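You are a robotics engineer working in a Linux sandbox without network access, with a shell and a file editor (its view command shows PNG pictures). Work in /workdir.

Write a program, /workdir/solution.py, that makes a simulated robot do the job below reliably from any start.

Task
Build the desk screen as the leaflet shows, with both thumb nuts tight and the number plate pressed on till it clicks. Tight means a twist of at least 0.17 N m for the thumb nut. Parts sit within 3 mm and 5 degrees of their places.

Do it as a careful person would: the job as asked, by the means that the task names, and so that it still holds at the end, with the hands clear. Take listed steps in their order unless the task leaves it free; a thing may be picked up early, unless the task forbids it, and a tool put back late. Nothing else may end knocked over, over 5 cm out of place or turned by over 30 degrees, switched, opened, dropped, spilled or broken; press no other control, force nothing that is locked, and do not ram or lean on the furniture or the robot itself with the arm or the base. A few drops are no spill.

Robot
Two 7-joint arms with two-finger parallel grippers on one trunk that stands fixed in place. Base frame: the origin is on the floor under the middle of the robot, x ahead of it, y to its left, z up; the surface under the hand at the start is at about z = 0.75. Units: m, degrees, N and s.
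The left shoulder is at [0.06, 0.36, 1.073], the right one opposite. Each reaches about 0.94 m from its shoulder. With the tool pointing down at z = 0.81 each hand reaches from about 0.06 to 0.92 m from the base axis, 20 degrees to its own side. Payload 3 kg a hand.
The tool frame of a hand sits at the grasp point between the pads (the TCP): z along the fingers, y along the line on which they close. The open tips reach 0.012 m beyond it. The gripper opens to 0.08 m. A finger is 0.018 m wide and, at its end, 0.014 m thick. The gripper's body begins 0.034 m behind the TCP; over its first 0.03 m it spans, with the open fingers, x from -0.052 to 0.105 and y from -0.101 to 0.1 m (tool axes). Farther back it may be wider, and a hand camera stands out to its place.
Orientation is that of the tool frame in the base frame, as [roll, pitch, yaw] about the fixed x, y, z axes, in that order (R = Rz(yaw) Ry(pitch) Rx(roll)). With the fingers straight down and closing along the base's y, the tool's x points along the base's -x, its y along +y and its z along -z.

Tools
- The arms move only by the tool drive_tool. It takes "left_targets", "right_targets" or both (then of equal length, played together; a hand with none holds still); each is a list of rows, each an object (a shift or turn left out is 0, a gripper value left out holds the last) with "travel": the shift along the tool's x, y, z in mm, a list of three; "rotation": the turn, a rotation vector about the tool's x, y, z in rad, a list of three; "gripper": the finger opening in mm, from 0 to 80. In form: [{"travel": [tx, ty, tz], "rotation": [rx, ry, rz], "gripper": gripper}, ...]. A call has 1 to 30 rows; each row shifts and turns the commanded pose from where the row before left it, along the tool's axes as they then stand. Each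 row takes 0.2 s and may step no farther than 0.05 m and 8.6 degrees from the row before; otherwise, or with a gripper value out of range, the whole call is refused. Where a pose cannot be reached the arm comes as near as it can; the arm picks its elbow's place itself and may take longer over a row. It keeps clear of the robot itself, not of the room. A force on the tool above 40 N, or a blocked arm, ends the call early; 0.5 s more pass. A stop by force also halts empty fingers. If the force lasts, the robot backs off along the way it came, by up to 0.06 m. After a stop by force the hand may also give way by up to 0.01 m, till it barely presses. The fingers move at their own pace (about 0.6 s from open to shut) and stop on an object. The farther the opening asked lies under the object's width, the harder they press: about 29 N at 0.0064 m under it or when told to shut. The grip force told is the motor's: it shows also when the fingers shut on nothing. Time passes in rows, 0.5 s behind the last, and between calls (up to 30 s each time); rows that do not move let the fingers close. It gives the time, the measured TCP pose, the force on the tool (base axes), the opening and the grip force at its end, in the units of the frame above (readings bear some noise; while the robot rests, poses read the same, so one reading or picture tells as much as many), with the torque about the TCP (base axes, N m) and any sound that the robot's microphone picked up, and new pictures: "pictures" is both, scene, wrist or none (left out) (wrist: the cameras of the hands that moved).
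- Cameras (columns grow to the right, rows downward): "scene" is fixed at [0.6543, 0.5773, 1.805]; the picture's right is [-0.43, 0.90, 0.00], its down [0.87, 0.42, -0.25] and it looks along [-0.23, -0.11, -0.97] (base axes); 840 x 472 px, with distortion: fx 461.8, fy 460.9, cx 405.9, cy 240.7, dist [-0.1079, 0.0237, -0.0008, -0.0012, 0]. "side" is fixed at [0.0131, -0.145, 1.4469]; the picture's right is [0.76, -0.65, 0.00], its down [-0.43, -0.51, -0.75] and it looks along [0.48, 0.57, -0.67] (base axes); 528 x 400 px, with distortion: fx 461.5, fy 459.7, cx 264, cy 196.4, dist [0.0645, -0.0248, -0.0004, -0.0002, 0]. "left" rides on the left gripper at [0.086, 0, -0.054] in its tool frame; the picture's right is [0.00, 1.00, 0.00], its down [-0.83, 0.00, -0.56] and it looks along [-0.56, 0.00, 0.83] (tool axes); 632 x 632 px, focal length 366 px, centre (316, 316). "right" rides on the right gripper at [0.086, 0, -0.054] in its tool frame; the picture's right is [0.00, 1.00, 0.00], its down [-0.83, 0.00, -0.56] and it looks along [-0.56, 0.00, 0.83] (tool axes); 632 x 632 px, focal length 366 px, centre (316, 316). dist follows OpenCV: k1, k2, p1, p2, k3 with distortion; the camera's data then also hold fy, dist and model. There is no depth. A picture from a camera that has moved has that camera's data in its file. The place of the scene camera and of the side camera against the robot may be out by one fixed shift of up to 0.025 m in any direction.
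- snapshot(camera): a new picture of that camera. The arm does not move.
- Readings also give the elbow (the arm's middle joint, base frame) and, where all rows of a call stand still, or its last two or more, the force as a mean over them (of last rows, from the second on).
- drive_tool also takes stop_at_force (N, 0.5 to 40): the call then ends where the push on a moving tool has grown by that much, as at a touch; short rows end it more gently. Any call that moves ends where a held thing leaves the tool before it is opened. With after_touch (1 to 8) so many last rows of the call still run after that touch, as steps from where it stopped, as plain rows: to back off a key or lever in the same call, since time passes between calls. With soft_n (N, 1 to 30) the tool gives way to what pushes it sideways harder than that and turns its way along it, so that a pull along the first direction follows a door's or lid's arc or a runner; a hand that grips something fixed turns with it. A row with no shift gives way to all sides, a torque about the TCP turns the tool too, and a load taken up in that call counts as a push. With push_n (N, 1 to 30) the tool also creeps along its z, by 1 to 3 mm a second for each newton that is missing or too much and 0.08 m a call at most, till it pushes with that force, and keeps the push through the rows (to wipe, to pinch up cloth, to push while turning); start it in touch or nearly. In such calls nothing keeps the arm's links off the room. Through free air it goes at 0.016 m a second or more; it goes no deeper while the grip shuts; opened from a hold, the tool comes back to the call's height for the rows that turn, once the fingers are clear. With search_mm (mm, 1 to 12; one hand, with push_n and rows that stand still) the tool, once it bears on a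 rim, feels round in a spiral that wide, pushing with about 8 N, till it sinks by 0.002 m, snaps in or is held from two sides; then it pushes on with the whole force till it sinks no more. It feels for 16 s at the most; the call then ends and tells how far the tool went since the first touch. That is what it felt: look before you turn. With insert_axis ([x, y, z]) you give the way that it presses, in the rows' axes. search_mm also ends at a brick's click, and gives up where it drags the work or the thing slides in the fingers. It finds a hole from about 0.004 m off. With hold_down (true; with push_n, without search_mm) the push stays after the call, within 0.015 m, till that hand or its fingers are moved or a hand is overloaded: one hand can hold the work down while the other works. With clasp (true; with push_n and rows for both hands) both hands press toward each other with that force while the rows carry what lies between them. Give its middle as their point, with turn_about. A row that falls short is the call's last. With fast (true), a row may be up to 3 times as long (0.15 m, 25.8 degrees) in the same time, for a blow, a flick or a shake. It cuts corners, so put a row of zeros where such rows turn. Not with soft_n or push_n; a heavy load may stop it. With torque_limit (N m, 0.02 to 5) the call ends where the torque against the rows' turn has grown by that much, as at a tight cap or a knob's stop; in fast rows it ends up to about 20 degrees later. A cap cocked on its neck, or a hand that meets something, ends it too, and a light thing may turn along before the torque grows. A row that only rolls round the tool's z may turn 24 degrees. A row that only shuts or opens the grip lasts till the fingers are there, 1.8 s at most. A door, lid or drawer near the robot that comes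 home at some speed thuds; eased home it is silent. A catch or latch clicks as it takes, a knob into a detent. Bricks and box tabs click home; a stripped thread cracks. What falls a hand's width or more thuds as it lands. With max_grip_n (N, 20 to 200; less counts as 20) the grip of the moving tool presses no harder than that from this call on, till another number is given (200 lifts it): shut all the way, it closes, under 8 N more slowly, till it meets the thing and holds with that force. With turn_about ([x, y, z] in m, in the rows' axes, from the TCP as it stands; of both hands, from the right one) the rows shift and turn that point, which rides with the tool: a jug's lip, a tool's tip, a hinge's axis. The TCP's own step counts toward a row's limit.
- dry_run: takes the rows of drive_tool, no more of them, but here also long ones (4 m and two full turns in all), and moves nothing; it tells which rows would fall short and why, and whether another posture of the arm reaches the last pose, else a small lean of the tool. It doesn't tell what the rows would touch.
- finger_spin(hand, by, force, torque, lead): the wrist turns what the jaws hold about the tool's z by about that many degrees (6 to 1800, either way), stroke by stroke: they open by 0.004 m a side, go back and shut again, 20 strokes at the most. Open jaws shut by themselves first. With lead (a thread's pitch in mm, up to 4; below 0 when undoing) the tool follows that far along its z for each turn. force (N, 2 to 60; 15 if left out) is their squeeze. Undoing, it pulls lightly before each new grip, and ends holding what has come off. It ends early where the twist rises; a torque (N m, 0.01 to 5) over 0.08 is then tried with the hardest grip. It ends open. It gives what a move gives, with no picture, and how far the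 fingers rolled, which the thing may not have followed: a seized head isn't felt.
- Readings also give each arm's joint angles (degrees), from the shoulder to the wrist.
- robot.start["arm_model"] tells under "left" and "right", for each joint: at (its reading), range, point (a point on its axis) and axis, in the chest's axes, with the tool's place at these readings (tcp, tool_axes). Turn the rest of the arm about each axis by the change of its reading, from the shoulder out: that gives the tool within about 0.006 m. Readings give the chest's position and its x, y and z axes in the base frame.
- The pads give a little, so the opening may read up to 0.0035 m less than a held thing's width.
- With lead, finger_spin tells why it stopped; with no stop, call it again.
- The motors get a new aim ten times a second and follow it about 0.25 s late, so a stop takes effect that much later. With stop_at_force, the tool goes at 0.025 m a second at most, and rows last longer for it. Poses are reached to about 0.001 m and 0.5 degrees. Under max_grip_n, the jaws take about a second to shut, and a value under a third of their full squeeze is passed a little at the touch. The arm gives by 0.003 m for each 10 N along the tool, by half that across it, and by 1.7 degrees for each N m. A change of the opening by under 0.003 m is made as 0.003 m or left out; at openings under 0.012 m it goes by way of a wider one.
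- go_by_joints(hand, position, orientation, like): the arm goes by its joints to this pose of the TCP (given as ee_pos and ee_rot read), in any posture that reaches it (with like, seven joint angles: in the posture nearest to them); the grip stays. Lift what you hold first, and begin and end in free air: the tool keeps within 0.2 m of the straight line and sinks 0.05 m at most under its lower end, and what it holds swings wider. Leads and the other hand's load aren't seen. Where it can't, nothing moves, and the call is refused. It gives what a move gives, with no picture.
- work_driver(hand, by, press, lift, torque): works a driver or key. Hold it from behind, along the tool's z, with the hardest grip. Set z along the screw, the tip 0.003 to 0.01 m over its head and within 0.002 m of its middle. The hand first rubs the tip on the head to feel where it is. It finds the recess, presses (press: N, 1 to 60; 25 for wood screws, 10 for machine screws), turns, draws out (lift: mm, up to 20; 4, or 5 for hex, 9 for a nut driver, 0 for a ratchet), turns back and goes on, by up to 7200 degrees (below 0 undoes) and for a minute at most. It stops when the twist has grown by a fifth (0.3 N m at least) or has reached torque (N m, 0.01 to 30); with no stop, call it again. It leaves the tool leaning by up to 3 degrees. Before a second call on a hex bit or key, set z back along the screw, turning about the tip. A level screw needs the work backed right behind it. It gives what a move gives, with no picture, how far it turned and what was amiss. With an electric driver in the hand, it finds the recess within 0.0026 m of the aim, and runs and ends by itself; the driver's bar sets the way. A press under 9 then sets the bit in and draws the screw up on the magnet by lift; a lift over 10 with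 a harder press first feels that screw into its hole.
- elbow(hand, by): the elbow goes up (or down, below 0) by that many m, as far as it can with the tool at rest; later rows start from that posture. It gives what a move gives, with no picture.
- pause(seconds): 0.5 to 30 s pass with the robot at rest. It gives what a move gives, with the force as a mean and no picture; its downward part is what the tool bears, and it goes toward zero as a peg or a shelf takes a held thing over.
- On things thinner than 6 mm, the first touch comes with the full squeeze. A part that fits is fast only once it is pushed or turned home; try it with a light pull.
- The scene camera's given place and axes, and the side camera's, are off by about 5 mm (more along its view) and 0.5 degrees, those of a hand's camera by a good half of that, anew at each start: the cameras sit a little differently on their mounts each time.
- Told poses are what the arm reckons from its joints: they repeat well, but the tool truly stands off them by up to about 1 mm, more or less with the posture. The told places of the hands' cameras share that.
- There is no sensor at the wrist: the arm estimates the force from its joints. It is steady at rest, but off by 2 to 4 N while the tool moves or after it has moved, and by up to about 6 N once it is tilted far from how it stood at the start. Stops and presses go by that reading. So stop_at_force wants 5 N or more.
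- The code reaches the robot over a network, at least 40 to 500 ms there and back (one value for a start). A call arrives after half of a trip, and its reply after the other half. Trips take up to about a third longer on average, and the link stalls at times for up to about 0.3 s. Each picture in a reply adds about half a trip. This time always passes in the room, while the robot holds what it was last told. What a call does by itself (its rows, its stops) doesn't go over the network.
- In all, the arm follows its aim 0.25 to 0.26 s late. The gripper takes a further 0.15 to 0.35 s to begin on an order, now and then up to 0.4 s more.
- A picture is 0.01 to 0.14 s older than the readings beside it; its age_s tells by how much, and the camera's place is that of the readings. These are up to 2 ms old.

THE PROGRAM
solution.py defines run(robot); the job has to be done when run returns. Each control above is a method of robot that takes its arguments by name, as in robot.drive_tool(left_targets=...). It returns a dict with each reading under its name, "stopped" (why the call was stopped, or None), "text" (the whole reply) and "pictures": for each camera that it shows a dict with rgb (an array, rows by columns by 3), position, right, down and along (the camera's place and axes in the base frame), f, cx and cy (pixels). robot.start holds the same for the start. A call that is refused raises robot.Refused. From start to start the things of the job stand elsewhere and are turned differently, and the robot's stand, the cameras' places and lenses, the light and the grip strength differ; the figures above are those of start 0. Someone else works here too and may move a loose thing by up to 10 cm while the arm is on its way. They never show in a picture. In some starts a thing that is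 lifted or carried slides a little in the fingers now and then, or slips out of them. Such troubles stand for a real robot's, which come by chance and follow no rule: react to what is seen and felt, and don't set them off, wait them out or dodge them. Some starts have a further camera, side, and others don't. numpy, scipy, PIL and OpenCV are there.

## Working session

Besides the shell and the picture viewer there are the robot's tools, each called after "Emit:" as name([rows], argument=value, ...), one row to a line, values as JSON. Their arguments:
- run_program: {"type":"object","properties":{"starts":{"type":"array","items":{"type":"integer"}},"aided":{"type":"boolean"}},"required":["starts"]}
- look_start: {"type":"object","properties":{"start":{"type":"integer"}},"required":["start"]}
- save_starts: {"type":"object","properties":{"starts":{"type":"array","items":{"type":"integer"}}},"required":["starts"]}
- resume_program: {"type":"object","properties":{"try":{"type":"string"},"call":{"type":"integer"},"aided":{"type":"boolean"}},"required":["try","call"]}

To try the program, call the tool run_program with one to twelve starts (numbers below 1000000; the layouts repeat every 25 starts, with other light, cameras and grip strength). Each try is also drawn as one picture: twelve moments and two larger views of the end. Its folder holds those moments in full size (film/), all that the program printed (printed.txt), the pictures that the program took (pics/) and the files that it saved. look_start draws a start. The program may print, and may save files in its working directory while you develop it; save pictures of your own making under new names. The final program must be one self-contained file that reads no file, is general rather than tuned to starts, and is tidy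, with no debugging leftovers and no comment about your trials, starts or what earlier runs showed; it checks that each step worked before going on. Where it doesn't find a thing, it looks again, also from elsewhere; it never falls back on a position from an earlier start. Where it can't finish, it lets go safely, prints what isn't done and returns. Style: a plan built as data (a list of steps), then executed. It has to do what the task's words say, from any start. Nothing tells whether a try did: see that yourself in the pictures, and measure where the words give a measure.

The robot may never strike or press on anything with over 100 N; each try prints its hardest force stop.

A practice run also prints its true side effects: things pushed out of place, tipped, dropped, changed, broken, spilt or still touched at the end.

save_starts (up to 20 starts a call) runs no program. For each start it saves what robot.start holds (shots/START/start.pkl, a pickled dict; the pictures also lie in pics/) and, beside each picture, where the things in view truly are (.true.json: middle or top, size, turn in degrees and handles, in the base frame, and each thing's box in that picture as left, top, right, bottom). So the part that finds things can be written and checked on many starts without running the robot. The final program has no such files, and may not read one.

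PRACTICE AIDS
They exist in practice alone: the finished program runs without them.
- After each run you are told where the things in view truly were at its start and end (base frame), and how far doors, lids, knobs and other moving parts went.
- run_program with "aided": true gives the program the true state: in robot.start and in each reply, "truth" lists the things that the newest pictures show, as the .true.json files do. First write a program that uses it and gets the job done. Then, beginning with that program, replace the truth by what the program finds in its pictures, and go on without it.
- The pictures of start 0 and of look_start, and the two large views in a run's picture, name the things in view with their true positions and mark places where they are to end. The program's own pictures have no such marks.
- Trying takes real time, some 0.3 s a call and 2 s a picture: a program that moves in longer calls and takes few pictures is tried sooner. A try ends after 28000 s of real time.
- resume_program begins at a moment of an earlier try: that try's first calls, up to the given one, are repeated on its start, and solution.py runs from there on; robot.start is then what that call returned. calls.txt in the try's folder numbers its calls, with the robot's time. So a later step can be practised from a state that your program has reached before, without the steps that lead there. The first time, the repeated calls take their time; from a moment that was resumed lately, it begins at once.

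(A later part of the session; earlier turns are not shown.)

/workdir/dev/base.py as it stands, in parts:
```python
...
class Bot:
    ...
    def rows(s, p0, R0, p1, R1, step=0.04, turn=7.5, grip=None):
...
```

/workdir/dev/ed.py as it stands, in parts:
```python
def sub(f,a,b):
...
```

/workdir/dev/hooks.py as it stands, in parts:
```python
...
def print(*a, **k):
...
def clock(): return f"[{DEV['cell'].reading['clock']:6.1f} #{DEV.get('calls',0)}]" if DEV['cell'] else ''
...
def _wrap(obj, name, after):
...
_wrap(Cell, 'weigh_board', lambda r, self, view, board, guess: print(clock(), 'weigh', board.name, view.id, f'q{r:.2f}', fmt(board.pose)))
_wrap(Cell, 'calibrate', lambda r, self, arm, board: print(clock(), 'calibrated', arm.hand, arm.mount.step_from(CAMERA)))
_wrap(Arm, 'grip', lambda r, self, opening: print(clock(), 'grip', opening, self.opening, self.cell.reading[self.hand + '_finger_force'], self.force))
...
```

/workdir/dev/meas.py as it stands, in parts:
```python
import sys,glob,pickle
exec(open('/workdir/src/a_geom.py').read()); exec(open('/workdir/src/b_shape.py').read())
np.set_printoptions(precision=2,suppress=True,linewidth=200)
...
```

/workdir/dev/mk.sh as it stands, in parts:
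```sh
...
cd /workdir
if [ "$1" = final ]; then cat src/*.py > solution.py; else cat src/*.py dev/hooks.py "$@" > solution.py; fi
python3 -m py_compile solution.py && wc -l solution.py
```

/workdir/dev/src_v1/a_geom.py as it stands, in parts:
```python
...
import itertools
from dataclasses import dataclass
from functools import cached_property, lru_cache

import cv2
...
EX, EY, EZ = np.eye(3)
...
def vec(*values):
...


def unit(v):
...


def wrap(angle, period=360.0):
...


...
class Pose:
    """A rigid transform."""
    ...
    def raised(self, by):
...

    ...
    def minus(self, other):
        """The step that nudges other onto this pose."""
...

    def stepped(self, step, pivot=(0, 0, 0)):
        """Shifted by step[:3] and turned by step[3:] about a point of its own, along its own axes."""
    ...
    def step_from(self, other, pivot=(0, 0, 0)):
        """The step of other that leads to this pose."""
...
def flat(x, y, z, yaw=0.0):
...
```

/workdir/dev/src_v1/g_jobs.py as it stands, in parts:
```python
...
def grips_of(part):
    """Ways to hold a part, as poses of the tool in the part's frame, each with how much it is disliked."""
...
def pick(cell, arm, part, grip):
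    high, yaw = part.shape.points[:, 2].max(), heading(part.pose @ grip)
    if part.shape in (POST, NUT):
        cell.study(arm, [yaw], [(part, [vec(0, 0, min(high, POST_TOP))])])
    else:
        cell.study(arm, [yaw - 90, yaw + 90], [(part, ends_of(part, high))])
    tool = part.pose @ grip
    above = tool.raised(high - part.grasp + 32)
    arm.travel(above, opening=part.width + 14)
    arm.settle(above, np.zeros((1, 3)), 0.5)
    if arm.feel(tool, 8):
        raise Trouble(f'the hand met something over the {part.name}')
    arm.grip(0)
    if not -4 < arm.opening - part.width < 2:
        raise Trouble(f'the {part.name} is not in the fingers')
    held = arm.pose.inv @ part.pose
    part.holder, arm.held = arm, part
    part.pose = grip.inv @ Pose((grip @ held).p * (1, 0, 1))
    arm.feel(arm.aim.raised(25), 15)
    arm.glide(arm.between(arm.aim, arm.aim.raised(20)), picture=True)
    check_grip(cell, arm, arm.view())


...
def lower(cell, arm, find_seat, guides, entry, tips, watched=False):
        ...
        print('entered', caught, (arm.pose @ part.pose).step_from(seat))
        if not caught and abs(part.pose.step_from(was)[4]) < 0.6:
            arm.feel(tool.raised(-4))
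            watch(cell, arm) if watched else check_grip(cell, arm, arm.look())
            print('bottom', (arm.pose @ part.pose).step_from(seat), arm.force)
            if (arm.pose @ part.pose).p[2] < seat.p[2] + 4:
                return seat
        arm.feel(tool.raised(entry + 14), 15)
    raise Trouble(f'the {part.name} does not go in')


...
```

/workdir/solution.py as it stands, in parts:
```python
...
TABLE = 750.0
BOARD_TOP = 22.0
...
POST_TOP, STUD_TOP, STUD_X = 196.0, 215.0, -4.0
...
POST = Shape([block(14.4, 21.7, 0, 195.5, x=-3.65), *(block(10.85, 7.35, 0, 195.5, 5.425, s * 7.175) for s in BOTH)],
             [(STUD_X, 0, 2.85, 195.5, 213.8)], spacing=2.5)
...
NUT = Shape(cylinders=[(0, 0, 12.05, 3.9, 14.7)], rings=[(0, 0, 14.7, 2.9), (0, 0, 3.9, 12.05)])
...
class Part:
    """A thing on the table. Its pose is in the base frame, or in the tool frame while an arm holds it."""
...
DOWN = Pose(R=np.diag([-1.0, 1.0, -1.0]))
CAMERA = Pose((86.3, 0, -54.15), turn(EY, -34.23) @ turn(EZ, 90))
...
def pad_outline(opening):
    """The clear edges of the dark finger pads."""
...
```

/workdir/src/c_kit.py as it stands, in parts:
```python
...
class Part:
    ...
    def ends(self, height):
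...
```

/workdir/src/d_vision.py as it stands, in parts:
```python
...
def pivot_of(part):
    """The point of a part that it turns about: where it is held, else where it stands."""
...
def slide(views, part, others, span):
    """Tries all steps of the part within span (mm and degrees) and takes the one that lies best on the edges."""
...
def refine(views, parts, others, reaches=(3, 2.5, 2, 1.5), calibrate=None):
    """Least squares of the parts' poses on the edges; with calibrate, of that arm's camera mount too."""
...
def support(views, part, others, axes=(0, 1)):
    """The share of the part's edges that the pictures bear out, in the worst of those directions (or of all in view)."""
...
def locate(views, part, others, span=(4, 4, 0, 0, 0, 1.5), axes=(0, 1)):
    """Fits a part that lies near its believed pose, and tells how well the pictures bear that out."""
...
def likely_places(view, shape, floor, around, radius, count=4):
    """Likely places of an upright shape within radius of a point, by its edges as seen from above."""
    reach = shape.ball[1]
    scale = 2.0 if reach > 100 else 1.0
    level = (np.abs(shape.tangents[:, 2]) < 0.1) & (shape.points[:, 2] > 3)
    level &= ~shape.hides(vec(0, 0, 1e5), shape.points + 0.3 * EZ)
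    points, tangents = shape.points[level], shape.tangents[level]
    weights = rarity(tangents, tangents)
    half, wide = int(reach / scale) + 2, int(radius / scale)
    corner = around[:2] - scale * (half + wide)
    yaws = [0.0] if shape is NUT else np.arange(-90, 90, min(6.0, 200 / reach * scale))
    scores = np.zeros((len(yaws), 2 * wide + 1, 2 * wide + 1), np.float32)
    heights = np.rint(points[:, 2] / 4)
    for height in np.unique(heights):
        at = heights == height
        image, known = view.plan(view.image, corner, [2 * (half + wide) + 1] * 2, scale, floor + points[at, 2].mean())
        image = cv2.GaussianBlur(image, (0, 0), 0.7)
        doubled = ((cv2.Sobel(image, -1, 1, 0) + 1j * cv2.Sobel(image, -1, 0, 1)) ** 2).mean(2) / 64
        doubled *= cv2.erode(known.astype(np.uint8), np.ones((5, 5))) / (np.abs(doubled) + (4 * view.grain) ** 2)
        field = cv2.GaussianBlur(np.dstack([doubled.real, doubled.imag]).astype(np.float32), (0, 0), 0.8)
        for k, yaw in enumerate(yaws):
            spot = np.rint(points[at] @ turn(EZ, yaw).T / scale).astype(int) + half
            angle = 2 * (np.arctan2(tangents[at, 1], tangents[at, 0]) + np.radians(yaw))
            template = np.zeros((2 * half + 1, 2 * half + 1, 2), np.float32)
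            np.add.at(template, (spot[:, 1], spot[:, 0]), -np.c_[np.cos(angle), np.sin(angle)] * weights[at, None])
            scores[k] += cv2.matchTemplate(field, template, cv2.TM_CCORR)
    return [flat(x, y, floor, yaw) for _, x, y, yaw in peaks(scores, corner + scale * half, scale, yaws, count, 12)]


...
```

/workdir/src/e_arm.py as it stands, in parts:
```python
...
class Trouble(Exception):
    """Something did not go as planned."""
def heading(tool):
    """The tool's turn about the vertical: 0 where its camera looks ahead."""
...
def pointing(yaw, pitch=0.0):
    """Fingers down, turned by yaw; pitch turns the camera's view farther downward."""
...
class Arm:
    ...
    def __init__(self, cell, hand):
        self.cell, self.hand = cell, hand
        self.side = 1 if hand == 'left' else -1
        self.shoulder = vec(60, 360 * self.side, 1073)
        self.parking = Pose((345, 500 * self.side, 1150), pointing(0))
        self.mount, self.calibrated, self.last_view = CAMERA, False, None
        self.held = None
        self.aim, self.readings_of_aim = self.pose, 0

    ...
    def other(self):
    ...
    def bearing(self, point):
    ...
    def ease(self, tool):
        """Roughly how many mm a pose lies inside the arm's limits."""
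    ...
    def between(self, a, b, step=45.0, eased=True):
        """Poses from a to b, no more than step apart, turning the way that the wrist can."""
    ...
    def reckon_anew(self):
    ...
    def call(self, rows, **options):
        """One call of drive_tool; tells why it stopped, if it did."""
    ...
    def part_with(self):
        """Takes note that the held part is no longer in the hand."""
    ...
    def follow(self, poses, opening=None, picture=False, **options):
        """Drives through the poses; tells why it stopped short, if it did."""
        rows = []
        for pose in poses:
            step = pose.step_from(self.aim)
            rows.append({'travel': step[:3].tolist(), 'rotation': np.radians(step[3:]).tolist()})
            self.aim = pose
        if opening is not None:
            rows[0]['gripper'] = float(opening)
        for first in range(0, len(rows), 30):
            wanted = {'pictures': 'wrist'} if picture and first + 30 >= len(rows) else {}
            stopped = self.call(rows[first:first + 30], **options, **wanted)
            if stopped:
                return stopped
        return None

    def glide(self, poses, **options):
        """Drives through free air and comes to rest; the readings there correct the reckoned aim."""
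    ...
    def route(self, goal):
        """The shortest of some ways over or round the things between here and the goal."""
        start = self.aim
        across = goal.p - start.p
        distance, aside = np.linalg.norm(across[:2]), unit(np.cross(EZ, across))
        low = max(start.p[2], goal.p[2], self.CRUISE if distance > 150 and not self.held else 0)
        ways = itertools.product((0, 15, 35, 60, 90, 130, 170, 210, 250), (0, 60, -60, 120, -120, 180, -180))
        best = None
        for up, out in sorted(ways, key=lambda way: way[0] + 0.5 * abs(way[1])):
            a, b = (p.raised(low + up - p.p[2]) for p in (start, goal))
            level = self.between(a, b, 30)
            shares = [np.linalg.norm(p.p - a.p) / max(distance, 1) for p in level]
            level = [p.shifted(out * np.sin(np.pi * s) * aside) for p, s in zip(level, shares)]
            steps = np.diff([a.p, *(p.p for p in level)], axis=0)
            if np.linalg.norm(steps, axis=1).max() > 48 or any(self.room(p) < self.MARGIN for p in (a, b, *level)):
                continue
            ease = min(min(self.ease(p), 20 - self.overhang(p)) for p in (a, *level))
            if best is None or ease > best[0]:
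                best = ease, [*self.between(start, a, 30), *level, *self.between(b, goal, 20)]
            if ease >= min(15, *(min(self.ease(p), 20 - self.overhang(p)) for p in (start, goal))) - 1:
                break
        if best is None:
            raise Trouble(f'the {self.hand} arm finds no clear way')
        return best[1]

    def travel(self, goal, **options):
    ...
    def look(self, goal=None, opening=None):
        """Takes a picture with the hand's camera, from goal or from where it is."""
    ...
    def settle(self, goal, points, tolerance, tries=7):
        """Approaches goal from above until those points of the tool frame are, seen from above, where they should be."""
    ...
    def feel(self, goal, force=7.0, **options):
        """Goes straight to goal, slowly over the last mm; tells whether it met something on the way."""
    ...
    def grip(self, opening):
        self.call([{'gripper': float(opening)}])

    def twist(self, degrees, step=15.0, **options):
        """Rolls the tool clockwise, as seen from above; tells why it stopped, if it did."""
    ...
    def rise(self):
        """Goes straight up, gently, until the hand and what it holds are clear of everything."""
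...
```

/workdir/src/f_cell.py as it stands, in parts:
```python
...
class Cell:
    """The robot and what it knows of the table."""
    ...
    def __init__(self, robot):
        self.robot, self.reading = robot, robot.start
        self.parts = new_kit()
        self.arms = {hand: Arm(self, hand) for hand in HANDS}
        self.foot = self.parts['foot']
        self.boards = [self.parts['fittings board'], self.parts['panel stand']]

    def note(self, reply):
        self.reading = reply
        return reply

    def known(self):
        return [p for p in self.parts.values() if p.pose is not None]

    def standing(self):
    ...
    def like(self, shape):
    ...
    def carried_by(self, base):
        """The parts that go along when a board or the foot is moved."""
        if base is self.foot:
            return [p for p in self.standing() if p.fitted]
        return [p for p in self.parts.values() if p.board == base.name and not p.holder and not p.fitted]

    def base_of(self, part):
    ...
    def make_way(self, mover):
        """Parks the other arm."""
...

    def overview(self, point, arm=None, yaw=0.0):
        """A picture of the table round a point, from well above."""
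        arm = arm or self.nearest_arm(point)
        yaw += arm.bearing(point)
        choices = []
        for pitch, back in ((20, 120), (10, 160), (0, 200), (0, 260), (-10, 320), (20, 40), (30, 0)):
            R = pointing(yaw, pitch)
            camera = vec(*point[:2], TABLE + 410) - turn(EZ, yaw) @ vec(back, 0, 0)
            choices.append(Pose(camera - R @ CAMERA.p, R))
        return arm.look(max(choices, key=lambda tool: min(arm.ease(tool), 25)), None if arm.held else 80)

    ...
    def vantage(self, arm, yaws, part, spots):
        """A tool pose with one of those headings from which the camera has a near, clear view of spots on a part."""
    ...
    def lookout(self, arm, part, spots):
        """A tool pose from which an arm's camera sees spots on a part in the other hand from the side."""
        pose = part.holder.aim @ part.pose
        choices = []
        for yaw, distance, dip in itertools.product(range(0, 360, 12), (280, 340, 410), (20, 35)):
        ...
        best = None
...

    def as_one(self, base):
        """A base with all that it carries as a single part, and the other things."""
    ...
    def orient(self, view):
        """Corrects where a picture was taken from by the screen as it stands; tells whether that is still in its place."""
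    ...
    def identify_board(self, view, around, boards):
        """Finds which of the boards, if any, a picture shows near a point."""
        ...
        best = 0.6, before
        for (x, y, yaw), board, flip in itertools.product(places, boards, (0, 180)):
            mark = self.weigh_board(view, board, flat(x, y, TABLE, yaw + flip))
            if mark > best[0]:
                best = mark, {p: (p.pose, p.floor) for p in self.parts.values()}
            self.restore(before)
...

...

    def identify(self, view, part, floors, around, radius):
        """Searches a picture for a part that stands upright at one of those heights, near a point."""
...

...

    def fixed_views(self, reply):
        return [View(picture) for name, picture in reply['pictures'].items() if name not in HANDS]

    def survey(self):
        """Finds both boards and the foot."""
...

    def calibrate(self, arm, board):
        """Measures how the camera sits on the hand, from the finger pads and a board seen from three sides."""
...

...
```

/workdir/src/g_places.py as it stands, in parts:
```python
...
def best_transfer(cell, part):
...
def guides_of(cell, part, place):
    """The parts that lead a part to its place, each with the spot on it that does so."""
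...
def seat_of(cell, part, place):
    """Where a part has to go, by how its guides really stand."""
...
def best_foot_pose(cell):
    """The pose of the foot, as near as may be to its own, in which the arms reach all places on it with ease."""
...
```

```bash
cd /workdir; rm src/g_jobs.py; cat > src/h_jobs.py <<'EOF'


# ---------------------------------------------------------------- taking and placing

NUDGES = ((0, 0), (0, 0), (1.2, 0), (-1.2, 0), (0, 1.0), (0, -1.0))
TIGHT = 0.28        # N m on a thumb nut, well over the 0.17 that it must have


def measure_grip(cell, view, part):
    """Measures how a held part sits between the pads, and searches widely if it has slid."""
    was, pivot = part.pose, pivot_of(part)
    fit = lambda: locate([view], part, cell.known(), (4, 0, 4, 0, 2, 0), axes=())
    best = fit(), part.pose
    if best[0] < 0.55:
        for x, z, pitch in itertools.product((-7, 0, 7), (-7, 0, 7), range(-16, 17, 4)):
            part.pose = was.stepped(vec(x, 0, z, 0, pitch, 0), pivot)
            best = max(best, (fit() - 0.15, part.pose), key=lambda found: found[0])
    part.pose = best[1] if best[0] > 0.3 else was
    if best[0] <= 0.3:
        raise Trouble(f'the {part.name} is not to be seen in the fingers')


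def watch(cell, arm):
    """A picture of the screen by the other hand, with its place corrected by what it shows."""
    view = arm.other.look()
    if not cell.orient(view):
        cell.foot.strayed = True
        raise Trouble('the screen is not where it was')
    return view


def pick(cell, arm, part, grip):
    """Measures a part, takes it and lifts it a little."""
    yaw, above = heading(part.pose @ grip), part.height - part.grasp + 32
    if part.shape in (POST, NUT):
        cell.study(arm, [yaw], [(part, [min(part.height, POST_TOP) * EZ])])
    else:
        cell.study(arm, [yaw - 90, yaw + 90], [(part, part.ends(part.height))])
    cell.check(arm.look((part.pose @ grip).raised(above), part.width + 14), part)
    tool = part.pose @ grip
    arm.settle(tool.raised(above), np.zeros((1, 3)), 0.5)
    part.strayed = True
    if arm.feel(tool, 8):
        raise Trouble(f'the hand met something over the {part.name}')
    arm.grip(0)
    if not -4 < arm.opening - part.width < 2:
        raise Trouble(f'the {part.name} is not in the fingers')
    offset = (grip @ arm.pose.inv @ part.pose).p
    part.origin, part.pose = part.pose, grip.inv @ Pose(offset * (1, 0, 1))
    part.holder, part.strayed, arm.held = arm, False, part


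def take(cell, part):
    """Chooses an arm and a place for a part, measures that place and picks the part up."""
    transfer = best_transfer(cell, part)
    arm, place = transfer.arm, transfer.place
    cell.calibrate(arm)
    sights = [(guide, [spot]) for guide, spot in guides_of(cell, part, place)]
    cell.study(arm, [heading(cell.foot.pose @ place @ transfer.grip)], sights)
    if not part.holder:
        pick(cell, arm, part, transfer.grip)
        arm.feel(arm.aim.raised(25), 15)
        arm.glide(arm.between(arm.aim, arm.aim.raised(20)))
    return arm, place


def let_go(arm):
    """Opens the fingers and draws the hand up and off."""
    part = arm.part_with()
    arm.grip(part.width + 14)
    arm.glide(arm.between(arm.aim, arm.aim.raised(part.height - part.grasp + 35), 20))


def put_back(arm):
    """Sets the held part down where it was taken from."""
    part = arm.held
    tool = part.origin @ part.pose.inv
    arm.travel(tool.raised(45))
    arm.settle(tool.raised(24), part.pose(part.ends(0)), 0.5)
    arm.feel(tool.raised(-3))
    let_go(arm)
    part.pose, part.strayed = part.origin, True


def hover(cell, arm, place, height, watched=False):
    """Holds the part that high over its seat, and measures both."""
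    part = arm.held
    goal = seat_of(cell, part, place).raised(height) @ part.pose.inv
    if watched and part.shape in PANELS:
        arm.travel(goal)
    else:
        view = arm.look(goal)
        if part.shape not in PANELS:
            measure_grip(cell, view, part)
        if part.shape in (POST, NUT):
            cell.measure(view, guides_of(cell, part, place)[0][0], (2, 2, 0, 0, 0, 0.5))
    if watched:
        measure_grip(cell, watch(cell, arm), part)


def post_lookout(cell, arm, place):
    """Brings the held part high over its seat and the other hand to where it can watch; tells whether it can."""
    part = arm.held
    arm.travel(seat_of(cell, part, place).raised(part.entry + 40) @ part.pose.inv)
    lookout = cell.lookout(arm.other, part, part.ends(0))
    if lookout:
        arm.other.glide(arm.other.route(lookout), opening=80)
        measure_grip(cell, watch(cell, arm), part)
    return bool(lookout)


def lower(cell, arm, place, watched=False):
    """Lowers the held part into its guides until it rests on its seat."""
    part = arm.held

    def remeasure():
        if watched or part.shape not in PANELS:
            measure_grip(cell, watch(cell, arm) if watched else arm.look(), part)

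    for nudge in NUDGES:
        hover(cell, arm, place, part.entry + 14, watched)
        seat, held = seat_of(cell, part, place), part.pose
        tool = seat @ flat(*nudge, 0) @ held.inv
        arm.settle(tool.raised(part.entry + 4), held(part.ends(0)), 0.5)
        if not arm.feel(tool.raised(max(part.entry - 5, 3))):
            remeasure()
            if abs(part.pose.step_from(held)[4]) < 0.6:
                arm.feel(tool.raised(-4))
                remeasure()
                if (arm.pose @ part.pose).p[2] < seat.p[2] + 4:
                    return seat
        arm.feel(tool.raised(part.entry + 14), 15)
    raise Trouble(f'the {part.name} does not go in')


def leave_fitted(arm, seat):
    part = arm.held
    part.fitted, part.floor = True, seat.p[2]
    let_go(arm)
    part.pose = seat


def check_height(cell, arm, part, watched):
    """Makes sure, by a picture from the side, that a part stands on its seat."""
    if not watched:
        across = [cell.foot.pose.yaw + 90, cell.foot.pose.yaw - 90]
        arm.travel(cell.vantage(arm, across, part, part.ends(part.height)), opening=80)
    view, seat = watch(cell, arm if watched else arm.other), part.pose
    slide([view], part, cell.known(), (0, 1.5, 2, 0, 0, 0))
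    mark = support([view], part, cell.known(), (2,))
    print('[dbg] height', part.name, round(mark, 2), part.pose.step_from(seat))
    part.pose = seat
    if mark < 0.3:
        raise Trouble(f'the {part.name} is not to be seen in its place')


# ---------------------------------------------------------------- the steps

def find_kit(cell, _):
    cell.survey()


def bring_within_reach(cell, foot):
    """Shifts the foot a little if the arms could not reach all of it."""
    goal = best_foot_pose(cell)
    if np.abs(goal.minus(foot.pose)).max() < 1:
        return
    grips = itertools.product(cell.arms.values(), (grip for grip, _ in grips_of(foot)))
    arm, grip = max(grips, key=lambda way: min(way[0].ease(pose @ way[1]) for pose in (foot.pose, goal)))
    cell.calibrate(arm)
    pick(cell, arm, foot, grip)
    start, end = arm.aim, goal @ foot.pose.inv
    try:
        arm.glide([*arm.between(start, start.raised(14), 3), *arm.between(start.raised(14), end.raised(14), 8)])
    finally:
        if arm.held:
            arm.glide(arm.between(arm.aim, arm.aim.raised(start.p[2] - arm.aim.p[2]), 3))
            let_go(arm)
    foot.pose = flat(*foot.pose.p[:2], TABLE, foot.pose.yaw)
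    cell.measure(cell.overview(foot.pose.p, arm), foot, (8, 8, 0, 0, 0, 4))


def stand_post(cell, post):
    if not post.fitted:
        arm, place = take(cell, post)
        leave_fitted(arm, lower(cell, arm, place))
    arm = cell.calibrated_arm(post.pose.p)
    cell.study(arm, [heading(arm.aim)], [(post, [POST_TOP * EZ])])


def slot_in(cell, part):
    arm, watched = cell.calibrated_arm(cell.foot.pose.p), False
    if not part.fitted:
        arm, place = take(cell, part)
        watched = post_lookout(cell, arm, place)
        leave_fitted(arm, lower(cell, arm, place, watched))
    check_height(cell, arm, part, watched)


def start_nut(cell, nut):
    """Sets a nut on its stud and gives it the first three quarters of a turn without letting go."""
    arm, place = take(cell, nut)
    for nudge in NUDGES:
        hover(cell, arm, wound_back(cell, arm, place), 30)
        if (DOWN @ nut.pose).tilt > 4:
            put_back(arm)
            raise Trouble(f'the {nut.name} sat askew in the fingers')
        seat = seat_of(cell, nut, wound_back(cell, arm, place))
        R = pointing(heading(seat @ nut.pose.inv))
        tool = Pose(seat((*nudge, 0)) - R @ nut.pose.p, R)
        arm.settle(tool.raised(nut.entry + 5), nut.pose.p[None], 0.4)
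        arm.feel(tool, 5)
        print('[dbg] nut height', arm.pose.p[2] - tool.p[2])
        if 3 < arm.pose.p[2] - tool.p[2] < nut.entry + 0.3 + 0.4 * cell.retries:
            arm.twist(270, push_n=4)
            print('[dbg] nut height after', arm.pose.p[2] - tool.p[2])
            arm.part_with()
            nut.pose, nut.floor, nut.fitted = seat, seat.p[2], True
            return arm
        arm.feel(tool.raised(30), 15)
    raise Trouble(f'the {nut.name} does not find its stud')


def wound_back(cell, arm, place):
    """A nut's place, turned so that the wrist has most of its range ahead of it."""
    seat = cell.foot.pose @ place
    return place @ flat(0, 0, 0, arm.bearing(seat.p) + 140 - 45 * arm.side - heading(seat @ arm.held.pose.inv))


def reach_nut(cell, nut):
    """Brings open fingers round a nut that is on its stud."""
    arm = cell.calibrated_arm(nut.pose.p)
    yaw = arm.bearing(nut.pose.p)
    post = min(cell.like(POST), key=lambda p: np.linalg.norm(p.pose.p - nut.pose.p))
    cell.study(arm, [yaw], [(post, [POST_TOP * EZ])])
    tool = Pose((*post.pose((STUD_X, 0, STUD_TOP))[:2], nut.floor + nut.grasp + 2), pointing(yaw))
    arm.travel(tool.raised(40), opening=nut.width + 14)
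    if arm.feel(tool, 8):
        raise Trouble(f'the hand met something over the {nut.name}')
    return arm


def screw_on(cell, nut):
    arm = reach_nut(cell, nut) if nut.fitted else start_nut(cell, nut)
    for turns in (3, 4.5, 1.5, 1.5):
        reply = cell.note(cell.robot.finger_spin(hand=arm.hand, by=360 * turns, force=15, torque=TIGHT, lead=1.0))
        arm.reckon_anew()
        if reply['stopped'] or turns != 3:
            arm.grip(0)
            if arm.opening < nut.width - 5:
                nut.pose, nut.floor, nut.fitted, nut.strayed = flat(*nut.pose.p[:2], TABLE), TABLE, False, True
                raise Trouble(f'the {nut.name} came off its stud')
            resisted = 'torque' in (arm.twist(24, 1.5, torque_limit=TIGHT + 0.04) or '')
            arm.grip(nut.width + 14)
            if resisted:
                break
    else:
        raise Trouble(f'the {nut.name} does not get tight')
    arm.glide(arm.between(arm.aim, arm.aim.raised(35), 20))
    cell.study(arm, [heading(arm.aim)], [(nut, [nut.height * EZ])])
    print('[dbg] nut', nut.pose.p)


def press_on(cell, plate):
    arm, watched = cell.calibrated_arm(cell.foot.pose.p), False
    if not plate.fitted:
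        arm, place = take(cell, plate)
        watched = post_lookout(cell, arm, place)
        cell.sounds.clear()
        seat = lower(cell, arm, place, watched)
        for push in (24, 28, 30):
            arm.call([{}] * 14, push_n=push)
            if cell.sounds:
                break
        else:
            raise Trouble(f'the {plate.name} does not click')
        arm.call([{}] * 8, push_n=2)
        leave_fitted(arm, seat)
    check_height(cell, arm, plate, watched)


def clear_hands(cell, _):
    cell.make_way(None)
EOF
cat > src/i_plan.py <<'EOF'


# ---------------------------------------------------------------- the plan

@dataclass(frozen=True)
class Step:
    what: str
    job: object
    part: str = None
    attempts: int = 6


PLAN = [
    Step('find the kit', find_kit, attempts=2),
    Step('bring the foot within reach', bring_within_reach, 'foot'),
    Step('stand the first post in its socket', stand_post, 'first post'),
    Step('stand the second post in its socket', stand_post, 'second post'),
    Step('slide the pin board into the grooves', slot_in, 'pin board'),
    Step('slide the joining rail onto the pin board', slot_in, 'joining rail'),
    Step('slide the frosted pane into the joining rail', slot_in, 'frosted pane'),
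    Step('lay the top rail over the studs', slot_in, 'top rail'),
    Step('screw the first thumb nut tight', screw_on, 'first thumb nut'),
    Step('screw the second thumb nut tight', screw_on, 'second thumb nut'),
    Step('press the number plate on till it clicks', press_on, 'number plate'),
    Step('take the hands clear', clear_hands, attempts=2),
]


def back_off(cell):
    """Brings both hands clear of the work."""
    for arm in cell.arms.values():
        arm.reckon_anew()
        if not arm.held and arm.opening < arm.gape - 3:
            arm.grip(arm.gape)
        arm.rise()


def carry_out(cell, step):
    """Does a step; after trouble it backs off, looks for what has strayed and tries again."""
    for cell.retries in range(step.attempts):
        try:
            if cell.retries:
                back_off(cell)
                for part in [p for p in cell.standing() if p.strayed]:
                    cell.search(part)
            step.job(cell, cell.parts.get(step.part))
            return True
        except (Trouble, cell.robot.Refused) as trouble:
            print(f'While trying to {step.what}: {trouble}')
    return False


def give_up(cell):
    """Sets down what is held and takes the hands away, as far as that can be done."""
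    moves = [partial(back_off, cell), *(partial(put_back, arm) for arm in cell.arms.values() if arm.held),
             partial(cell.make_way, None)]
    for move in moves:
        with suppress(Trouble, cell.robot.Refused):
            move()


def run(robot):
    cell = Cell(robot)
    for index, step in enumerate(PLAN):
        if not carry_out(cell, step):
            give_up(cell)
            print('Not done:', '; '.join(left.what for left in PLAN[index:-1]) or step.what)
            return
    print('The desk screen is built.')
EOF
python3 - <<'EOF'
exec(open('/workdir/dev/ed.py').read())
sub('a_geom.py','''from dataclasses import dataclass
from functools import cached_property, lru_cache
''','''from contextlib import suppress
from dataclasses import dataclass
from functools import cached_property, lru_cache, partial
''')
sub('e_arm.py','''        self.held = None
''','''        self.held, self.gape = None, 80.0
''')
sub('e_arm.py','''            rows[0]['gripper'] = float(opening)
''','''            rows[0]['gripper'] = self.gape = float(opening)
''')
sub('e_arm.py','''        self.call([{'gripper': float(opening)}])
''','''        self.gape = opening or self.gape
        self.call([{'gripper': float(opening)}])
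''')
sub('d_vision.py','''    yaws = [0.0] if shape is NUT else np.arange(-90, 90, min(6.0, 200 / reach * scale))''','''    yaws = [0.0] if shape is NUT else np.arange(-90, 270 if shape is POST else 90, min(6.0, 200 / reach * scale))''')
s=open('src/f_cell.py').read()
s=s.replace('''        self.boards = [self.parts['fittings board'], self.parts['panel stand']]

    def note(self, reply):
        self.reading = reply
        return reply
''','''        self.boards = [self.parts['fittings board'], self.parts['panel stand']]
        self.sounds, self.retries = [], 0

    def note(self, reply):
        self.reading = reply
        if reply.get('heard'):
            self.sounds.append(reply['heard'])
        return reply
''')
s=s.replace("if p.board == base.name and not p.holder and not p.fitted]","if p.board == base.name and not (p.holder or p.fitted or p.strayed)]")
s=s.replace('''    def overview(self, point, arm=None, yaw=0.0):''','''    def calibrated_arm(self, point):
        """The arm with a measured camera that reaches a point best."""
        reach = lambda arm: arm.ease(Pose((*point[:2], TABLE + 240), pointing(arm.bearing(point))))
        return max((arm for arm in self.arms.values() if arm.calibrated), key=lambda arm: min(reach(arm), 20) - 0.01 * np.linalg.norm(arm.aim.p - point))

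    def overview(self, point, arm=None, yaw=0.0):''')
s=s.replace('''        if best is None:
            raise Trouble(f'there is no place to watch the {part.name} from')
        return best[1]
''','''        return best and best[1]
''')
s=s.replace('''sees spots on a part in the other hand from the side."""''','''sees spots on a part in the other hand from the side, or None."""''')
s=s.replace('''        for (x, y, yaw), board, flip in itertools.product(places, boards, (0, 180)):
''','''        for (x, y, yaw), board, flip in itertools.product(places, boards, (0, 180)):
            if board.pose is not None and abs(wrap(yaw + flip - board.pose.yaw)) > 90:
                continue
''')
a=s.index('    def identify(self, view, part'); b=s.index('    def fixed_views')
s=s[:a]+'''    def identify(self, view, part, floors, around, radius, guesses=()):
        """Searches a picture for a part that stands upright at one of those heights, near a point."""
        trial, others = copy.copy(part), [p for p in self.known() if p is not part]
        if part is self.foot and self.carried_by(part):
            trial, others = self.as_one(part)
        guesses = [*guesses, *(pose for floor in floors for pose in likely_places(view, part.shape, floor, around, radius))]
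        best = self.SURE, None, None
        for guess in guesses:
            trial.pose, trial.floor = guess, guess.p[2]
            mark = locate([view], trial, others, (5, 4, 0, 0, 0, 1.5))
            taken = any(p.shape is part.shape and np.linalg.norm(p.pose.p - trial.pose.p) < 15 for p in others)
            if mark > best[0] and not taken:
                best = mark, trial.pose, trial.floor
        if best[1] is not None:
            self.move_to(part, best[1])
            part.floor = best[2]
        return best[1] is not None

    def move_to(self, base, pose):
        """Takes note that a thing stands elsewhere, with all that it carries."""
        if base is self.foot and base.pose is not None:
            pose = pose @ flat(0, 0, 0, 180 * (abs(wrap(pose.yaw - base.pose.yaw)) > 90))
            for part in self.carried_by(base):
                part.pose = pose @ base.pose.inv @ part.pose
        base.pose = pose

'''+s[b:]
a=s.index('    def calibrate(self')
s=s[:a]+'''    def calibrate(self, arm):
        """Measures how the camera sits on the hand, from the finger pads and a board seen from three sides."""
        if arm.calibrated:
            return
        board = min(self.boards, key=lambda b: np.linalg.norm(b.pose.p - arm.shoulder))
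        parts, views = [board, *self.carried_by(board)], []
        for swing, back in ((-55, 60), (0, 110), (55, 60)):
            choices = []
            for more in (0, 50, 100, 150):
                R = pointing(arm.bearing(board.pose.p) + swing, 10)
                camera = board.pose.p + back * unit(R[:, 0] * (1, 1, 0)) + 320 * EZ
                camera += more * unit((arm.shoulder - camera) * (1, 1, 0))
                choices.append(Pose(camera - R @ CAMERA.p, R))
            views.append(arm.look(max(choices, key=lambda tool: min(arm.ease(tool), 20)), 80))
        pads = Part('pads', pad_outline(arm.opening), pose=Pose(), holder=arm)
        mount = arm.mount
        for part in parts:
            slide(views, part, self.known(), (3, 3, 0, 0, 0, 0.7))
        refine(views, [*parts, pads], self.known(), (4, 3, 2, 1.5), calibrate=arm)
        arm.calibrated = min(support([view], board, self.known()) for view in views) > self.SURE
        if not arm.calibrated:
            arm.mount, board.strayed = mount, True
            raise Trouble(f'the {board.name} is not where it was')

    def search(self, part):
        """Looks round for a thing that may not be where it was."""
        base, around = self.base_of(part), part.pose.p
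        for yaw in (0, 40, -40):
            view = self.overview(base.pose.p if part.fitted else around, yaw=yaw + 15 * (self.retries - 1))
            if base is self.foot:
                found = self.identify(view, base, [TABLE], base.pose.p, 150, [flat(*base.pose.p[:2], TABLE, base.pose.yaw)])
            else:
                found = base in self.boards and self.identify_board(view, base.pose.p[:2], [base])
                if part not in self.boards:
                    home = [flat(*(base.pose @ part.home).p[:2], TABLE + part.home.p[2], (base.pose @ part.home).yaw)]
                    found = self.identify(view, part, [TABLE + BOARD_TOP, TABLE], around, 150, home)
            if found:
                part.strayed = False
                return
        raise Trouble(f'the {part.name} is not to be seen')

    def measure(self, view, part, span=(4, 4, 0, 0, 0, 1.5)):
        """Measures a part that should be about where it was."""
        was = part.pose
        if locate([view], part, self.known(), span) < self.SURE - 0.03 * self.retries:
            part.pose, part.strayed = was, True
            raise Trouble(f'the {part.name} is not where it was')

    def check(self, view, part):
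        """Makes sure that a part has not been moved since it was measured."""
        was = part.pose
        mark = locate([view], part, self.known(), (2, 2, 0, 0, 0, 0.5), axes=())
        shift, part.pose = part.pose.step_from(was), was
        if mark < 0.3 - 0.05 * self.retries or abs(shift[1]) > 3:
            part.strayed = True
            raise Trouble(f'the {part.name} is not where it was')

    def study(self, arm, yaws, sights):
        """Measures parts from near by; after trouble, from other sides. sights: parts with the spots that matter."""
        yaws = [yaw + (0, 0, 25, -25, 50, -50)[self.retries % 6] for yaw in yaws]
        for part, spots in sights:
            self.measure(arm.look(self.vantage(arm, yaws, part, spots), None if arm.held else 80), part)
'''
open('src/f_cell.py','w').write(s)
s=open('dev/hooks.py').read()
s=s.replace("lambda r, self, arm, board: print(clock(), 'calibrated'","lambda r, self, arm: print(clock(), 'calibrated'")
s+='''
_wrap(globals(), 'best_transfer', lambda r, cell, part: print(clock(), 'TRANSFER', part.name, r.arm.hand, round(r.ease), 'place', r.place.p, 'grip', r.grip.p, round(180 - r.grip.tilt)))
_wrap(globals(), 'lower', lambda r, cell, arm, *a: print(clock(), 'LOWERED', arm.held.name, (arm.pose @ arm.held.pose).step_from(r), arm.force))
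_wrap(globals(), 'carry_out', lambda r, cell, step: print(clock(), 'STEP', step.what, r, cell.retries))
_wrap(Arm, 'twist', lambda r, self, *a, **k: print(clock(), 'twist', a, k, r and r[:70], round(heading(self.pose), 1), np.round(self.cell.reading[self.hand + '_joint angles']).astype(int)))
'''
open('dev/hooks.py','w').write(s)
EOF
dev/mk.sh; python3 -m pyflakes solution.py 2>/dev/null | head
```

```text
1675 solution.py
```

Emit:
run_program(starts=[1,4,8,9], aided=true)

```text
start 1: the program ran to its end; ended at 1076 s after 252 calls; force stops 0; side effects: none; picture: runs/017_start1/film.png
truly, at the start (base frame, m): screen foot middle [0.476, 0.405, 0.769], turned -12.0 degrees; grooved post middle [0.515, 0.248, 0.862], turned -95.0 degrees; grooved post middle [0.594, 0.241, 0.862], turned -5.0 degrees; pin board middle [0.461, 0.825, 0.804], turned -10.0 degrees; joining rail middle [0.443, 0.721, 0.782], turned -10.0 degrees; frosted pane middle [0.452, 0.77, 0.787], turned -10.0 degrees; top rail middle [0.476, 0.151, 0.777], turned -5.0 degrees; thumb nut middle [0.46, 0.199, 0.779], turned -95.0 degrees; thumb nut middle [0.55, 0.192, 0.78], turned -95.0 degrees; number plate middle [0.4, 0.257, 0.792], turned -5.0 degrees; fittings board middle [0.481, 0.205, 0.761], turned -95.0 degrees; panel stand middle [0.452, 0.775, 0.761], turned -100.0 degrees
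truly, at the end (base frame, m): screen foot middle [0.475, 0.421, 0.769], turned -24.0 degrees; grooved post middle [0.338, 0.482, 0.869], turned -25.0 degrees; grooved post middle [0.613, 0.361, 0.869], turned 155.0 degrees; pin board middle [0.475, 0.421, 0.838], turned -24.0 degrees; joining rail middle [0.475, 0.421, 0.893], turned -24.0 degrees; frosted pane middle [0.475, 0.421, 0.927], turned -24.0 degrees; top rail middle [0.476, 0.421, 0.963], turned -23.0 degrees; thumb nut middle [0.616, 0.359, 0.975], turned 70.0 degrees; thumb nut middle [0.334, 0.483, 0.975], turned 11.0 degrees; number plate middle [0.476, 0.421, 0.988], turned -24.0 degrees
truly, parts that move: light switch rocker turns from -7 (shut) to 7 (open) degrees: 7 at the start, 7 to 7 on the way, 7 at the end
While trying to screw the first thumb nut tight: the first post is not where it was
The desk screen is built.

start 4: the program ran to its end; ended at 1090 s after 268 calls; force stops 0; side effects: none; picture: runs/017_start4/film.png
truly, at the start (base frame, m): screen foot middle [0.528, 0.347, 0.769], turned 3.0 degrees; grooved post middle [0.576, 0.128, 0.862], turned -111.0 degrees; grooved post middle [0.651, 0.099, 0.862], turned -21.0 degrees; pin board middle [0.534, 0.779, 0.804], turned -2.0 degrees; joining rail middle [0.531, 0.674, 0.782], turned -2.0 degrees; frosted pane middle [0.533, 0.724, 0.787], turned -2.0 degrees; top rail middle [0.512, 0.046, 0.777], turned -21.0 degrees; thumb nut middle [0.51, 0.097, 0.779], turned -111.0 degrees; thumb nut middle [0.594, 0.064, 0.78], turned -111.0 degrees; number plate middle [0.469, 0.17, 0.792], turned -21.0 degrees; fittings board middle [0.532, 0.097, 0.761], turned -111.0 degrees; light switch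 rocker middle [0.935, 0.1, 1.193], turned to 7.0 degrees (shut -7.0, open 7.0); panel stand middle [0.533, 0.729, 0.761], turned -92.0 degrees
truly, at the end (base frame, m): screen foot middle [0.528, 0.347, 0.769], turned 3.0 degrees; grooved post middle [0.677, 0.355, 0.87], turned -178.0 degrees; grooved post middle [0.378, 0.338, 0.87], turned 3.0 degrees; pin board middle [0.528, 0.347, 0.838], turned 3.0 degrees; joining rail middle [0.528, 0.347, 0.893], turned 3.0 degrees; frosted pane middle [0.528, 0.347, 0.927], turned 3.0 degrees; top rail middle [0.527, 0.347, 0.963], turned 4.0 degrees; thumb nut middle [0.681, 0.356, 0.975], turned 78.0 degrees; thumb nut middle [0.374, 0.338, 0.975], turned -15.0 degrees; number plate middle [0.527, 0.347, 0.988], turned 4.0 degrees
truly, parts that move: light switch rocker turns from -7 (shut) to 7 (open) degrees: 7 at the start, 7 to 7 on the way, 7 at the end
While trying to stand the first post in its socket: the first post slipped out of the fingers
The desk screen is built.

start 8: the program ran to its end; ended at 1161 s after 276 calls; force stops 0; side effects: none; picture: runs/017_start8/film.png
truly, at the start (base frame, m): screen foot middle [0.533, 0.094, 0.769], turned -143.0 degrees; grooved post middle [0.658, -0.185, 0.862], turned -110.0 degrees; grooved post middle [0.733, -0.212, 0.862], turned -20.0 degrees; pin board middle [0.499, 0.429, 0.804], turned -6.0 degrees; joining rail middle [0.488, 0.324, 0.782], turned -6.0 degrees; frosted pane middle [0.493, 0.374, 0.787], turned -6.0 degrees; top rail middle [0.596, -0.269, 0.777], turned -20.0 degrees; thumb nut middle [0.593, -0.218, 0.779], turned -110.0 degrees; thumb nut middle [0.678, -0.248, 0.78], turned -110.0 degrees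; number plate middle [0.55, -0.146, 0.792], turned -20.0 degrees; fittings board middle [0.615, -0.217, 0.761], turned -110.0 degrees; screen leaflet middle [0.825, 0.33, 0.883], turned -90.0 degrees; panel stand middle [0.494, 0.379, 0.761], turned -96.0 degrees
truly, at the end (base frame, m): screen foot middle [0.503, 0.065, 0.769], turned -149.0 degrees; grooved post middle [0.631, 0.142, 0.87], turned -150.0 degrees; grooved post middle [0.375, -0.013, 0.87], turned 30.0 degrees; pin board middle [0.502, 0.065, 0.838], turned 31.0 degrees; joining rail middle [0.503, 0.065, 0.893], turned 31.0 degrees; frosted pane middle [0.503, 0.064, 0.927], turned 31.0 degrees; top rail middle [0.503, 0.065, 0.963], turned 32.0 degrees; thumb nut middle [0.634, 0.144, 0.976], turned 9.0 degrees; thumb nut middle [0.372, -0.016, 0.976], turned 121.0 degrees; number plate middle [0.503, 0.065, 0.988], turned 31.0 degrees; panel stand middle [0.494, 0.379, 0.761], turned -96.0 degrees
truly, parts that move: light switch rocker turns from -7 (shut) to 7 (open) degrees: 7 at the start, 7 to 7 on the way, 7 at the end
While trying to slide the pin board into the grooves: the left arm cannot reach its aim
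While trying to press the number plate on till it clicks: the right arm cannot reach its aim
The desk screen is built.

start 9: the program ran to its end; ended at 263 s after 86 calls; force stops 0; side effects: none; picture: runs/017_start9/film.png
truly, at the start (base frame, m): screen foot middle [0.747, -0.042, 0.769], turned -32.0 degrees; grooved post middle [0.597, -0.111, 0.862], turned -140.0 degrees; grooved post middle [0.648, -0.172, 0.862], turned -50.0 degrees; pin board middle [0.879, 0.25, 0.804], turned -25.0 degrees; joining rail middle [0.834, 0.155, 0.782], turned -25.0 degrees; frosted pane middle [0.856, 0.201, 0.787], turned -25.0 degrees; top rail middle [0.501, -0.152, 0.777], turned -50.0 degrees; thumb nut middle [0.524, -0.107, 0.779], turned -140.0 degrees; thumb nut middle [0.582, -0.175, 0.78], turned -140.0 degrees; number plate middle [0.523, -0.023, 0.792], turned -50.0 degrees; fittings board middle [0.543, -0.117, 0.761], turned -140.0 degrees; light switch rocker middle [0.802, -0.449, 1.193], turned to 7.0 degrees (shut -7.0, open 7.0); panel stand middle [0.858, 0.205, 0.761], turned -115.0 degrees
truly, at the end (base frame, m): screen foot middle [0.717, -0.057, 0.769], turned -56.0 degrees; grooved post middle [0.801, -0.182, 0.869], turned 124.0 degrees; grooved post middle [0.633, 0.067, 0.869], turned -56.0 degrees; pin board middle [0.879, 0.25, 0.804], turned -25.0 degrees; joining rail middle [0.834, 0.155, 0.782], turned -25.0 degrees; frosted pane middle [0.856, 0.201, 0.787], turned -25.0 degrees; top rail middle [0.501, -0.152, 0.777], turned -50.0 degrees; thumb nut middle [0.524, -0.107, 0.779], turned -140.0 degrees; thumb nut middle [0.582, -0.175, 0.78], turned -140.0 degrees; number plate middle [0.523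, -0.023, 0.792], turned -50.0 degrees; panel stand middle [0.858, 0.205, 0.761], turned -115.0 degrees; fittings board middle [0.543, -0.117, 0.761], turned -140.0 degrees
truly, parts that move: light switch rocker turns from -7 (shut) to 7 (open) degrees: 7 at the start, 7 to 7 on the way, 7 at the end
While trying to stand the first post in its socket: the right arm cannot reach its aim
While trying to slide the pin board into the grooves: the left arm cannot reach its aim
While trying to slide the pin board into the grooves: the left arm cannot reach its aim
While trying to slide the pin board into the grooves: the left arm cannot reach its aim
While trying to slide the pin board into the grooves: the left arm cannot reach its aim
While trying to slide the pin board into the grooves: the left arm cannot reach its aim
While trying to slide the pin board into the grooves: the left arm cannot reach its aim
Not done: slide the pin board into the grooves; slide the joining rail onto the pin board; slide the frosted pane into the joining rail; lay the top rail over the studs; screw the first thumb nut tight; screw the second thumb nut tight; press the number plate on till it clicks
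```

```bash
cd /workdir; for s in 8 9; do echo == $s; grep -B3 TROUBLE runs/017_start$s/log.txt | grep -v "^--" | cut -c1-330 | head -22; done; echo == 1;  grep -B3 -A6 TROUBLE runs/017_start1/log.txt | cut -c1-200; echo == 4;  grep -B4 -A12 TROUBLE runs/017_start4/log.txt | cut -c1-200
```

```text
== 8
[ 235.7 #73] calibrated left [-0.18  1.64  3.65 -0.01 -0.01  0.1 ]
[ 253.7 #77] locate second post  [31] q0.70 moved [-1.28  0.45 -0.46 -0.05  0.06 -2.07] [374.28 -13.14 761.34] y29.28 t0.08
[ 258.1 #78] TEXT left hand out of reach, approached as far as the arm can: row 14 (row 14: the arm is stretched; short by 0.009 m and 0.0 degrees)
[ 261.4 #79] TROUBLE Trouble the left arm cannot reach its aim
[1048.4 #241] TRANSFER number plate left 45 place [  0.   0. 218.] grip [ 0.  0. 21.] 0
[1048.4 #241] calibrated left [-0.18  1.64  3.65 -0.01 -0.01  0.1 ]
[1051.3 #242] TEXT right hand out of reach, approached as far as the arm can: row 4 (row 4: the arm is stretched; short by 0.017 m and 0.0 degrees)
[1055.0 #243] TROUBLE Trouble the right arm cannot reach its aim
== 9
[  95.8 #25] TRANSFER first post right 28 place [150.  -0.  12.] grip [  0.   0. 186.] 0
[  95.8 #25] calibrated right [-1.48 -0.47 -2.54  0.01  0.07 -0.  ]
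[ 100.6 #26] TEXT right hand out of reach, approached as far as the arm can: row 16 (row 16: the arm is stretched; short by 0.011 m and 4.0 degrees)
[ 102.9 #27] TROUBLE Trouble the right arm cannot reach its aim
[ 216.9 #72] TRANSFER pin board left 30 place [ 0.  0. 38.] grip [-30.    0.   85.2] 8
[ 245.8 #78] calibrated left [-3.38  0.28  7.24 -0.07  0.27 -0.03]
[ 249.3 #79] TEXT left hand out of reach, approached as far as the arm can: row 12 (row 12: the arm is stretched; short by 0.007 m and 3.0 degrees)
[ 249.3 #79] TROUBLE Trouble the left arm cannot reach its aim
[ 249.3 #79] TRANSFER pin board left 30 place [ 0.  0. 38.] grip [-30.    0.   85.2] 8
[ 249.3 #79] calibrated left [-3.38  0.28  7.24 -0.07  0.27 -0.03]
[ 250.6 #80] TEXT left hand out of reach, approached as far as the arm can: row 2 (row 2: the arm is stretched; short by 0.003 m and 1.0 degrees)
[ 250.6 #80] TROUBLE Trouble the left arm cannot reach its aim
[ 250.6 #80] TRANSFER pin board left 30 place [ 0.  0. 38.] grip [-30.    0.   85.2] 8
[ 250.6 #80] calibrated left [-3.38  0.28  7.24 -0.07  0.27 -0.03]
[ 251.8 #81] TEXT left hand out of reach, approached as far as the arm can: row 2 (row 2: the arm is stretched; short by 0.006 m and 0.0 degrees)
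[ 251.8 #81] TROUBLE Trouble the left arm cannot reach its aim
[ 251.8 #81] TRANSFER pin board left 30 place [ 0.  0. 38.] grip [-30.    0.   85.2] 8
[ 251.8 #81] calibrated left [-3.38  0.28  7.24 -0.07  0.27 -0.03]
[ 253.5 #82] TEXT left hand out of reach, approached as far as the arm can: row 4 (row 4: the arm is stretched; short by 0.005 m and 3.0 degrees)
[ 253.5 #82] TROUBLE Trouble the left arm cannot reach its aim
[ 253.5 #82] TRANSFER pin board left 30 place [ 0.  0. 38.] grip [-30.    0.   85.2] 8
[ 253.5 #82] calibrated left [-3.38  0.28  7.24 -0.07  0.27 -0.03]
== 1
[ 516.6 #168] TRANSFER first thumb nut left 43 place [-154.    0.  218.] grip [ 0.  0. 16.] 0
[ 516.6 #168] calibrated left [ 1.3   0.38 -1.33 -0.16 -0.24 -0.11]
[ 530.1 #171] locate first post  [63] q0.32 moved [-1.48  0.48 -0.44 -0.52  0.2  -0.78] [338.   482.43 760.45] y-23.94 t0.56
[ 530.1 #171] TROUBLE Trouble the first post is not where it was
While trying to screw the first thumb nut tight: the first post is not where it was
[ 534.0 #172] locate foot  [64] q0.75 moved [-0.52  0.14 -0.29 -0.05 -0.01 -0.  ] [474.54 421.78 749.71] y-23.78 t0.06
[ 534.0 #172] locate foot  [64] q0.76 moved [ 1.23  0.89 -0.25 -0.05 -0.01 -0.54] [474.43 421.78 749.75] y-23.78 t0.05
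[ 534.0 #172] locate foot  [64] q0.13 moved [ 1.19 -0.85  0.67 -0.05 -0.   -0.35] [463.72 398.19 750.67] y-23.59 t0.05
[ 534.0 #172] locate foot  [64] q0.17 moved [ 6.3   1.64  0.59  0.05 -0.02 -0.93] [467.4  424.46 750.59] y-24.17 t0.05
[ 534.0 #172] locate foot  [64] q0.30 moved [-1.72 -1.7   0.    0.01  0.    0.5 ] [468.62 408.81 750.  ] y-29.20 t0.01
== 4
[  63.8 #15] settle [-0.03  0.19  0.22]
[  67.6 #16] feel False miss [ 0.27 -0.11  0.32 -0.06 -0.01 -0.22] F [-0.4  3.1  1.4] T [-0.38, -0.19, 0.18] q [ 11  13  13 123  -4  45  96]
[  68.8 #17] grip 0 22.2 39.6 [-0.7  3.3  0.6]
[  71.1 #18] TEXT stopped in row 5 (left hand): the held thing left the tool; the commanded pose is now the measured one ('l', array([576.2, 127.6, 965.8]), array([0.7, 0.2, 1.3]))
[  71.1 #18] TROUBLE Trouble the first post slipped out of the fingers
While trying to stand the first post in its socket: the first post slipped out of the fingers
[  72.3 #19] grip 36.0 36.0 0.0 [ 0.8  0.3 -0.1]
[  74.6 #20] feel False miss [-0.2   0.2  -0.2  -0.09  0.03  0.1 ] F [1.9 0.9 1.7] T [-0.05, 0.01, -0.16] q [ 11   8  14 120  -2  52  95]
[  81.3 #21] weigh fittings board 12 q0.94 [531.71  96.85 749.87] y-21.19 t0.01
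[  81.3 #21] locate first post  [12] q0.86 moved [ 0.19  0.11  0.06 -0.02 -0.01  0.9 ] [575.98 127.75 754.06] y-110.29 t0.03
[  81.3 #21] locate first post  [12] q0.30 moved [ 0.79  2.05 -0.17 -0.26 -0.11  1.01] [635.65 106.95 771.83] y-22.21 t0.28
[  81.3 #21] locate first post  [12] q0.31 moved [-0.99 -4.81  0.1  -0.12  0.12  0.58] [507.58 125.18 772.1 ] y-18.93 t0.17
[  81.3 #21] locate first post  [12] q0.42 moved [-2.11  0.84  0.02 -0.22  0.    1.05] [474.04 140.18 772.02] y170.72 t0.22
[  81.3 #21] locate first post  [12] q0.37 moved [ 2.31  1.28  0.12 -0.11 -0.06 -0.72] [488.42 132.76 772.12] y-113.14 t0.12
[  81.3 #21] locate first post  [12] q0.00 moved [0. 0. 0. 0. 0. 0.] [654.12  97.38 750.  ] y-19.52 t0.00
[  81.3 #21] locate first post  [12] q0.22 moved [-2.2   3.57 -0.04  0.02  0.01  1.04] [473.64 133.48 749.96] y170.71 t0.02
[  81.3 #21] locate first post  [12] q0.89 moved [-0.06  0.94  0.63 -0.23  0.01  0.86] [577.01 127.08 750.63] y-111.56 t0.23
```

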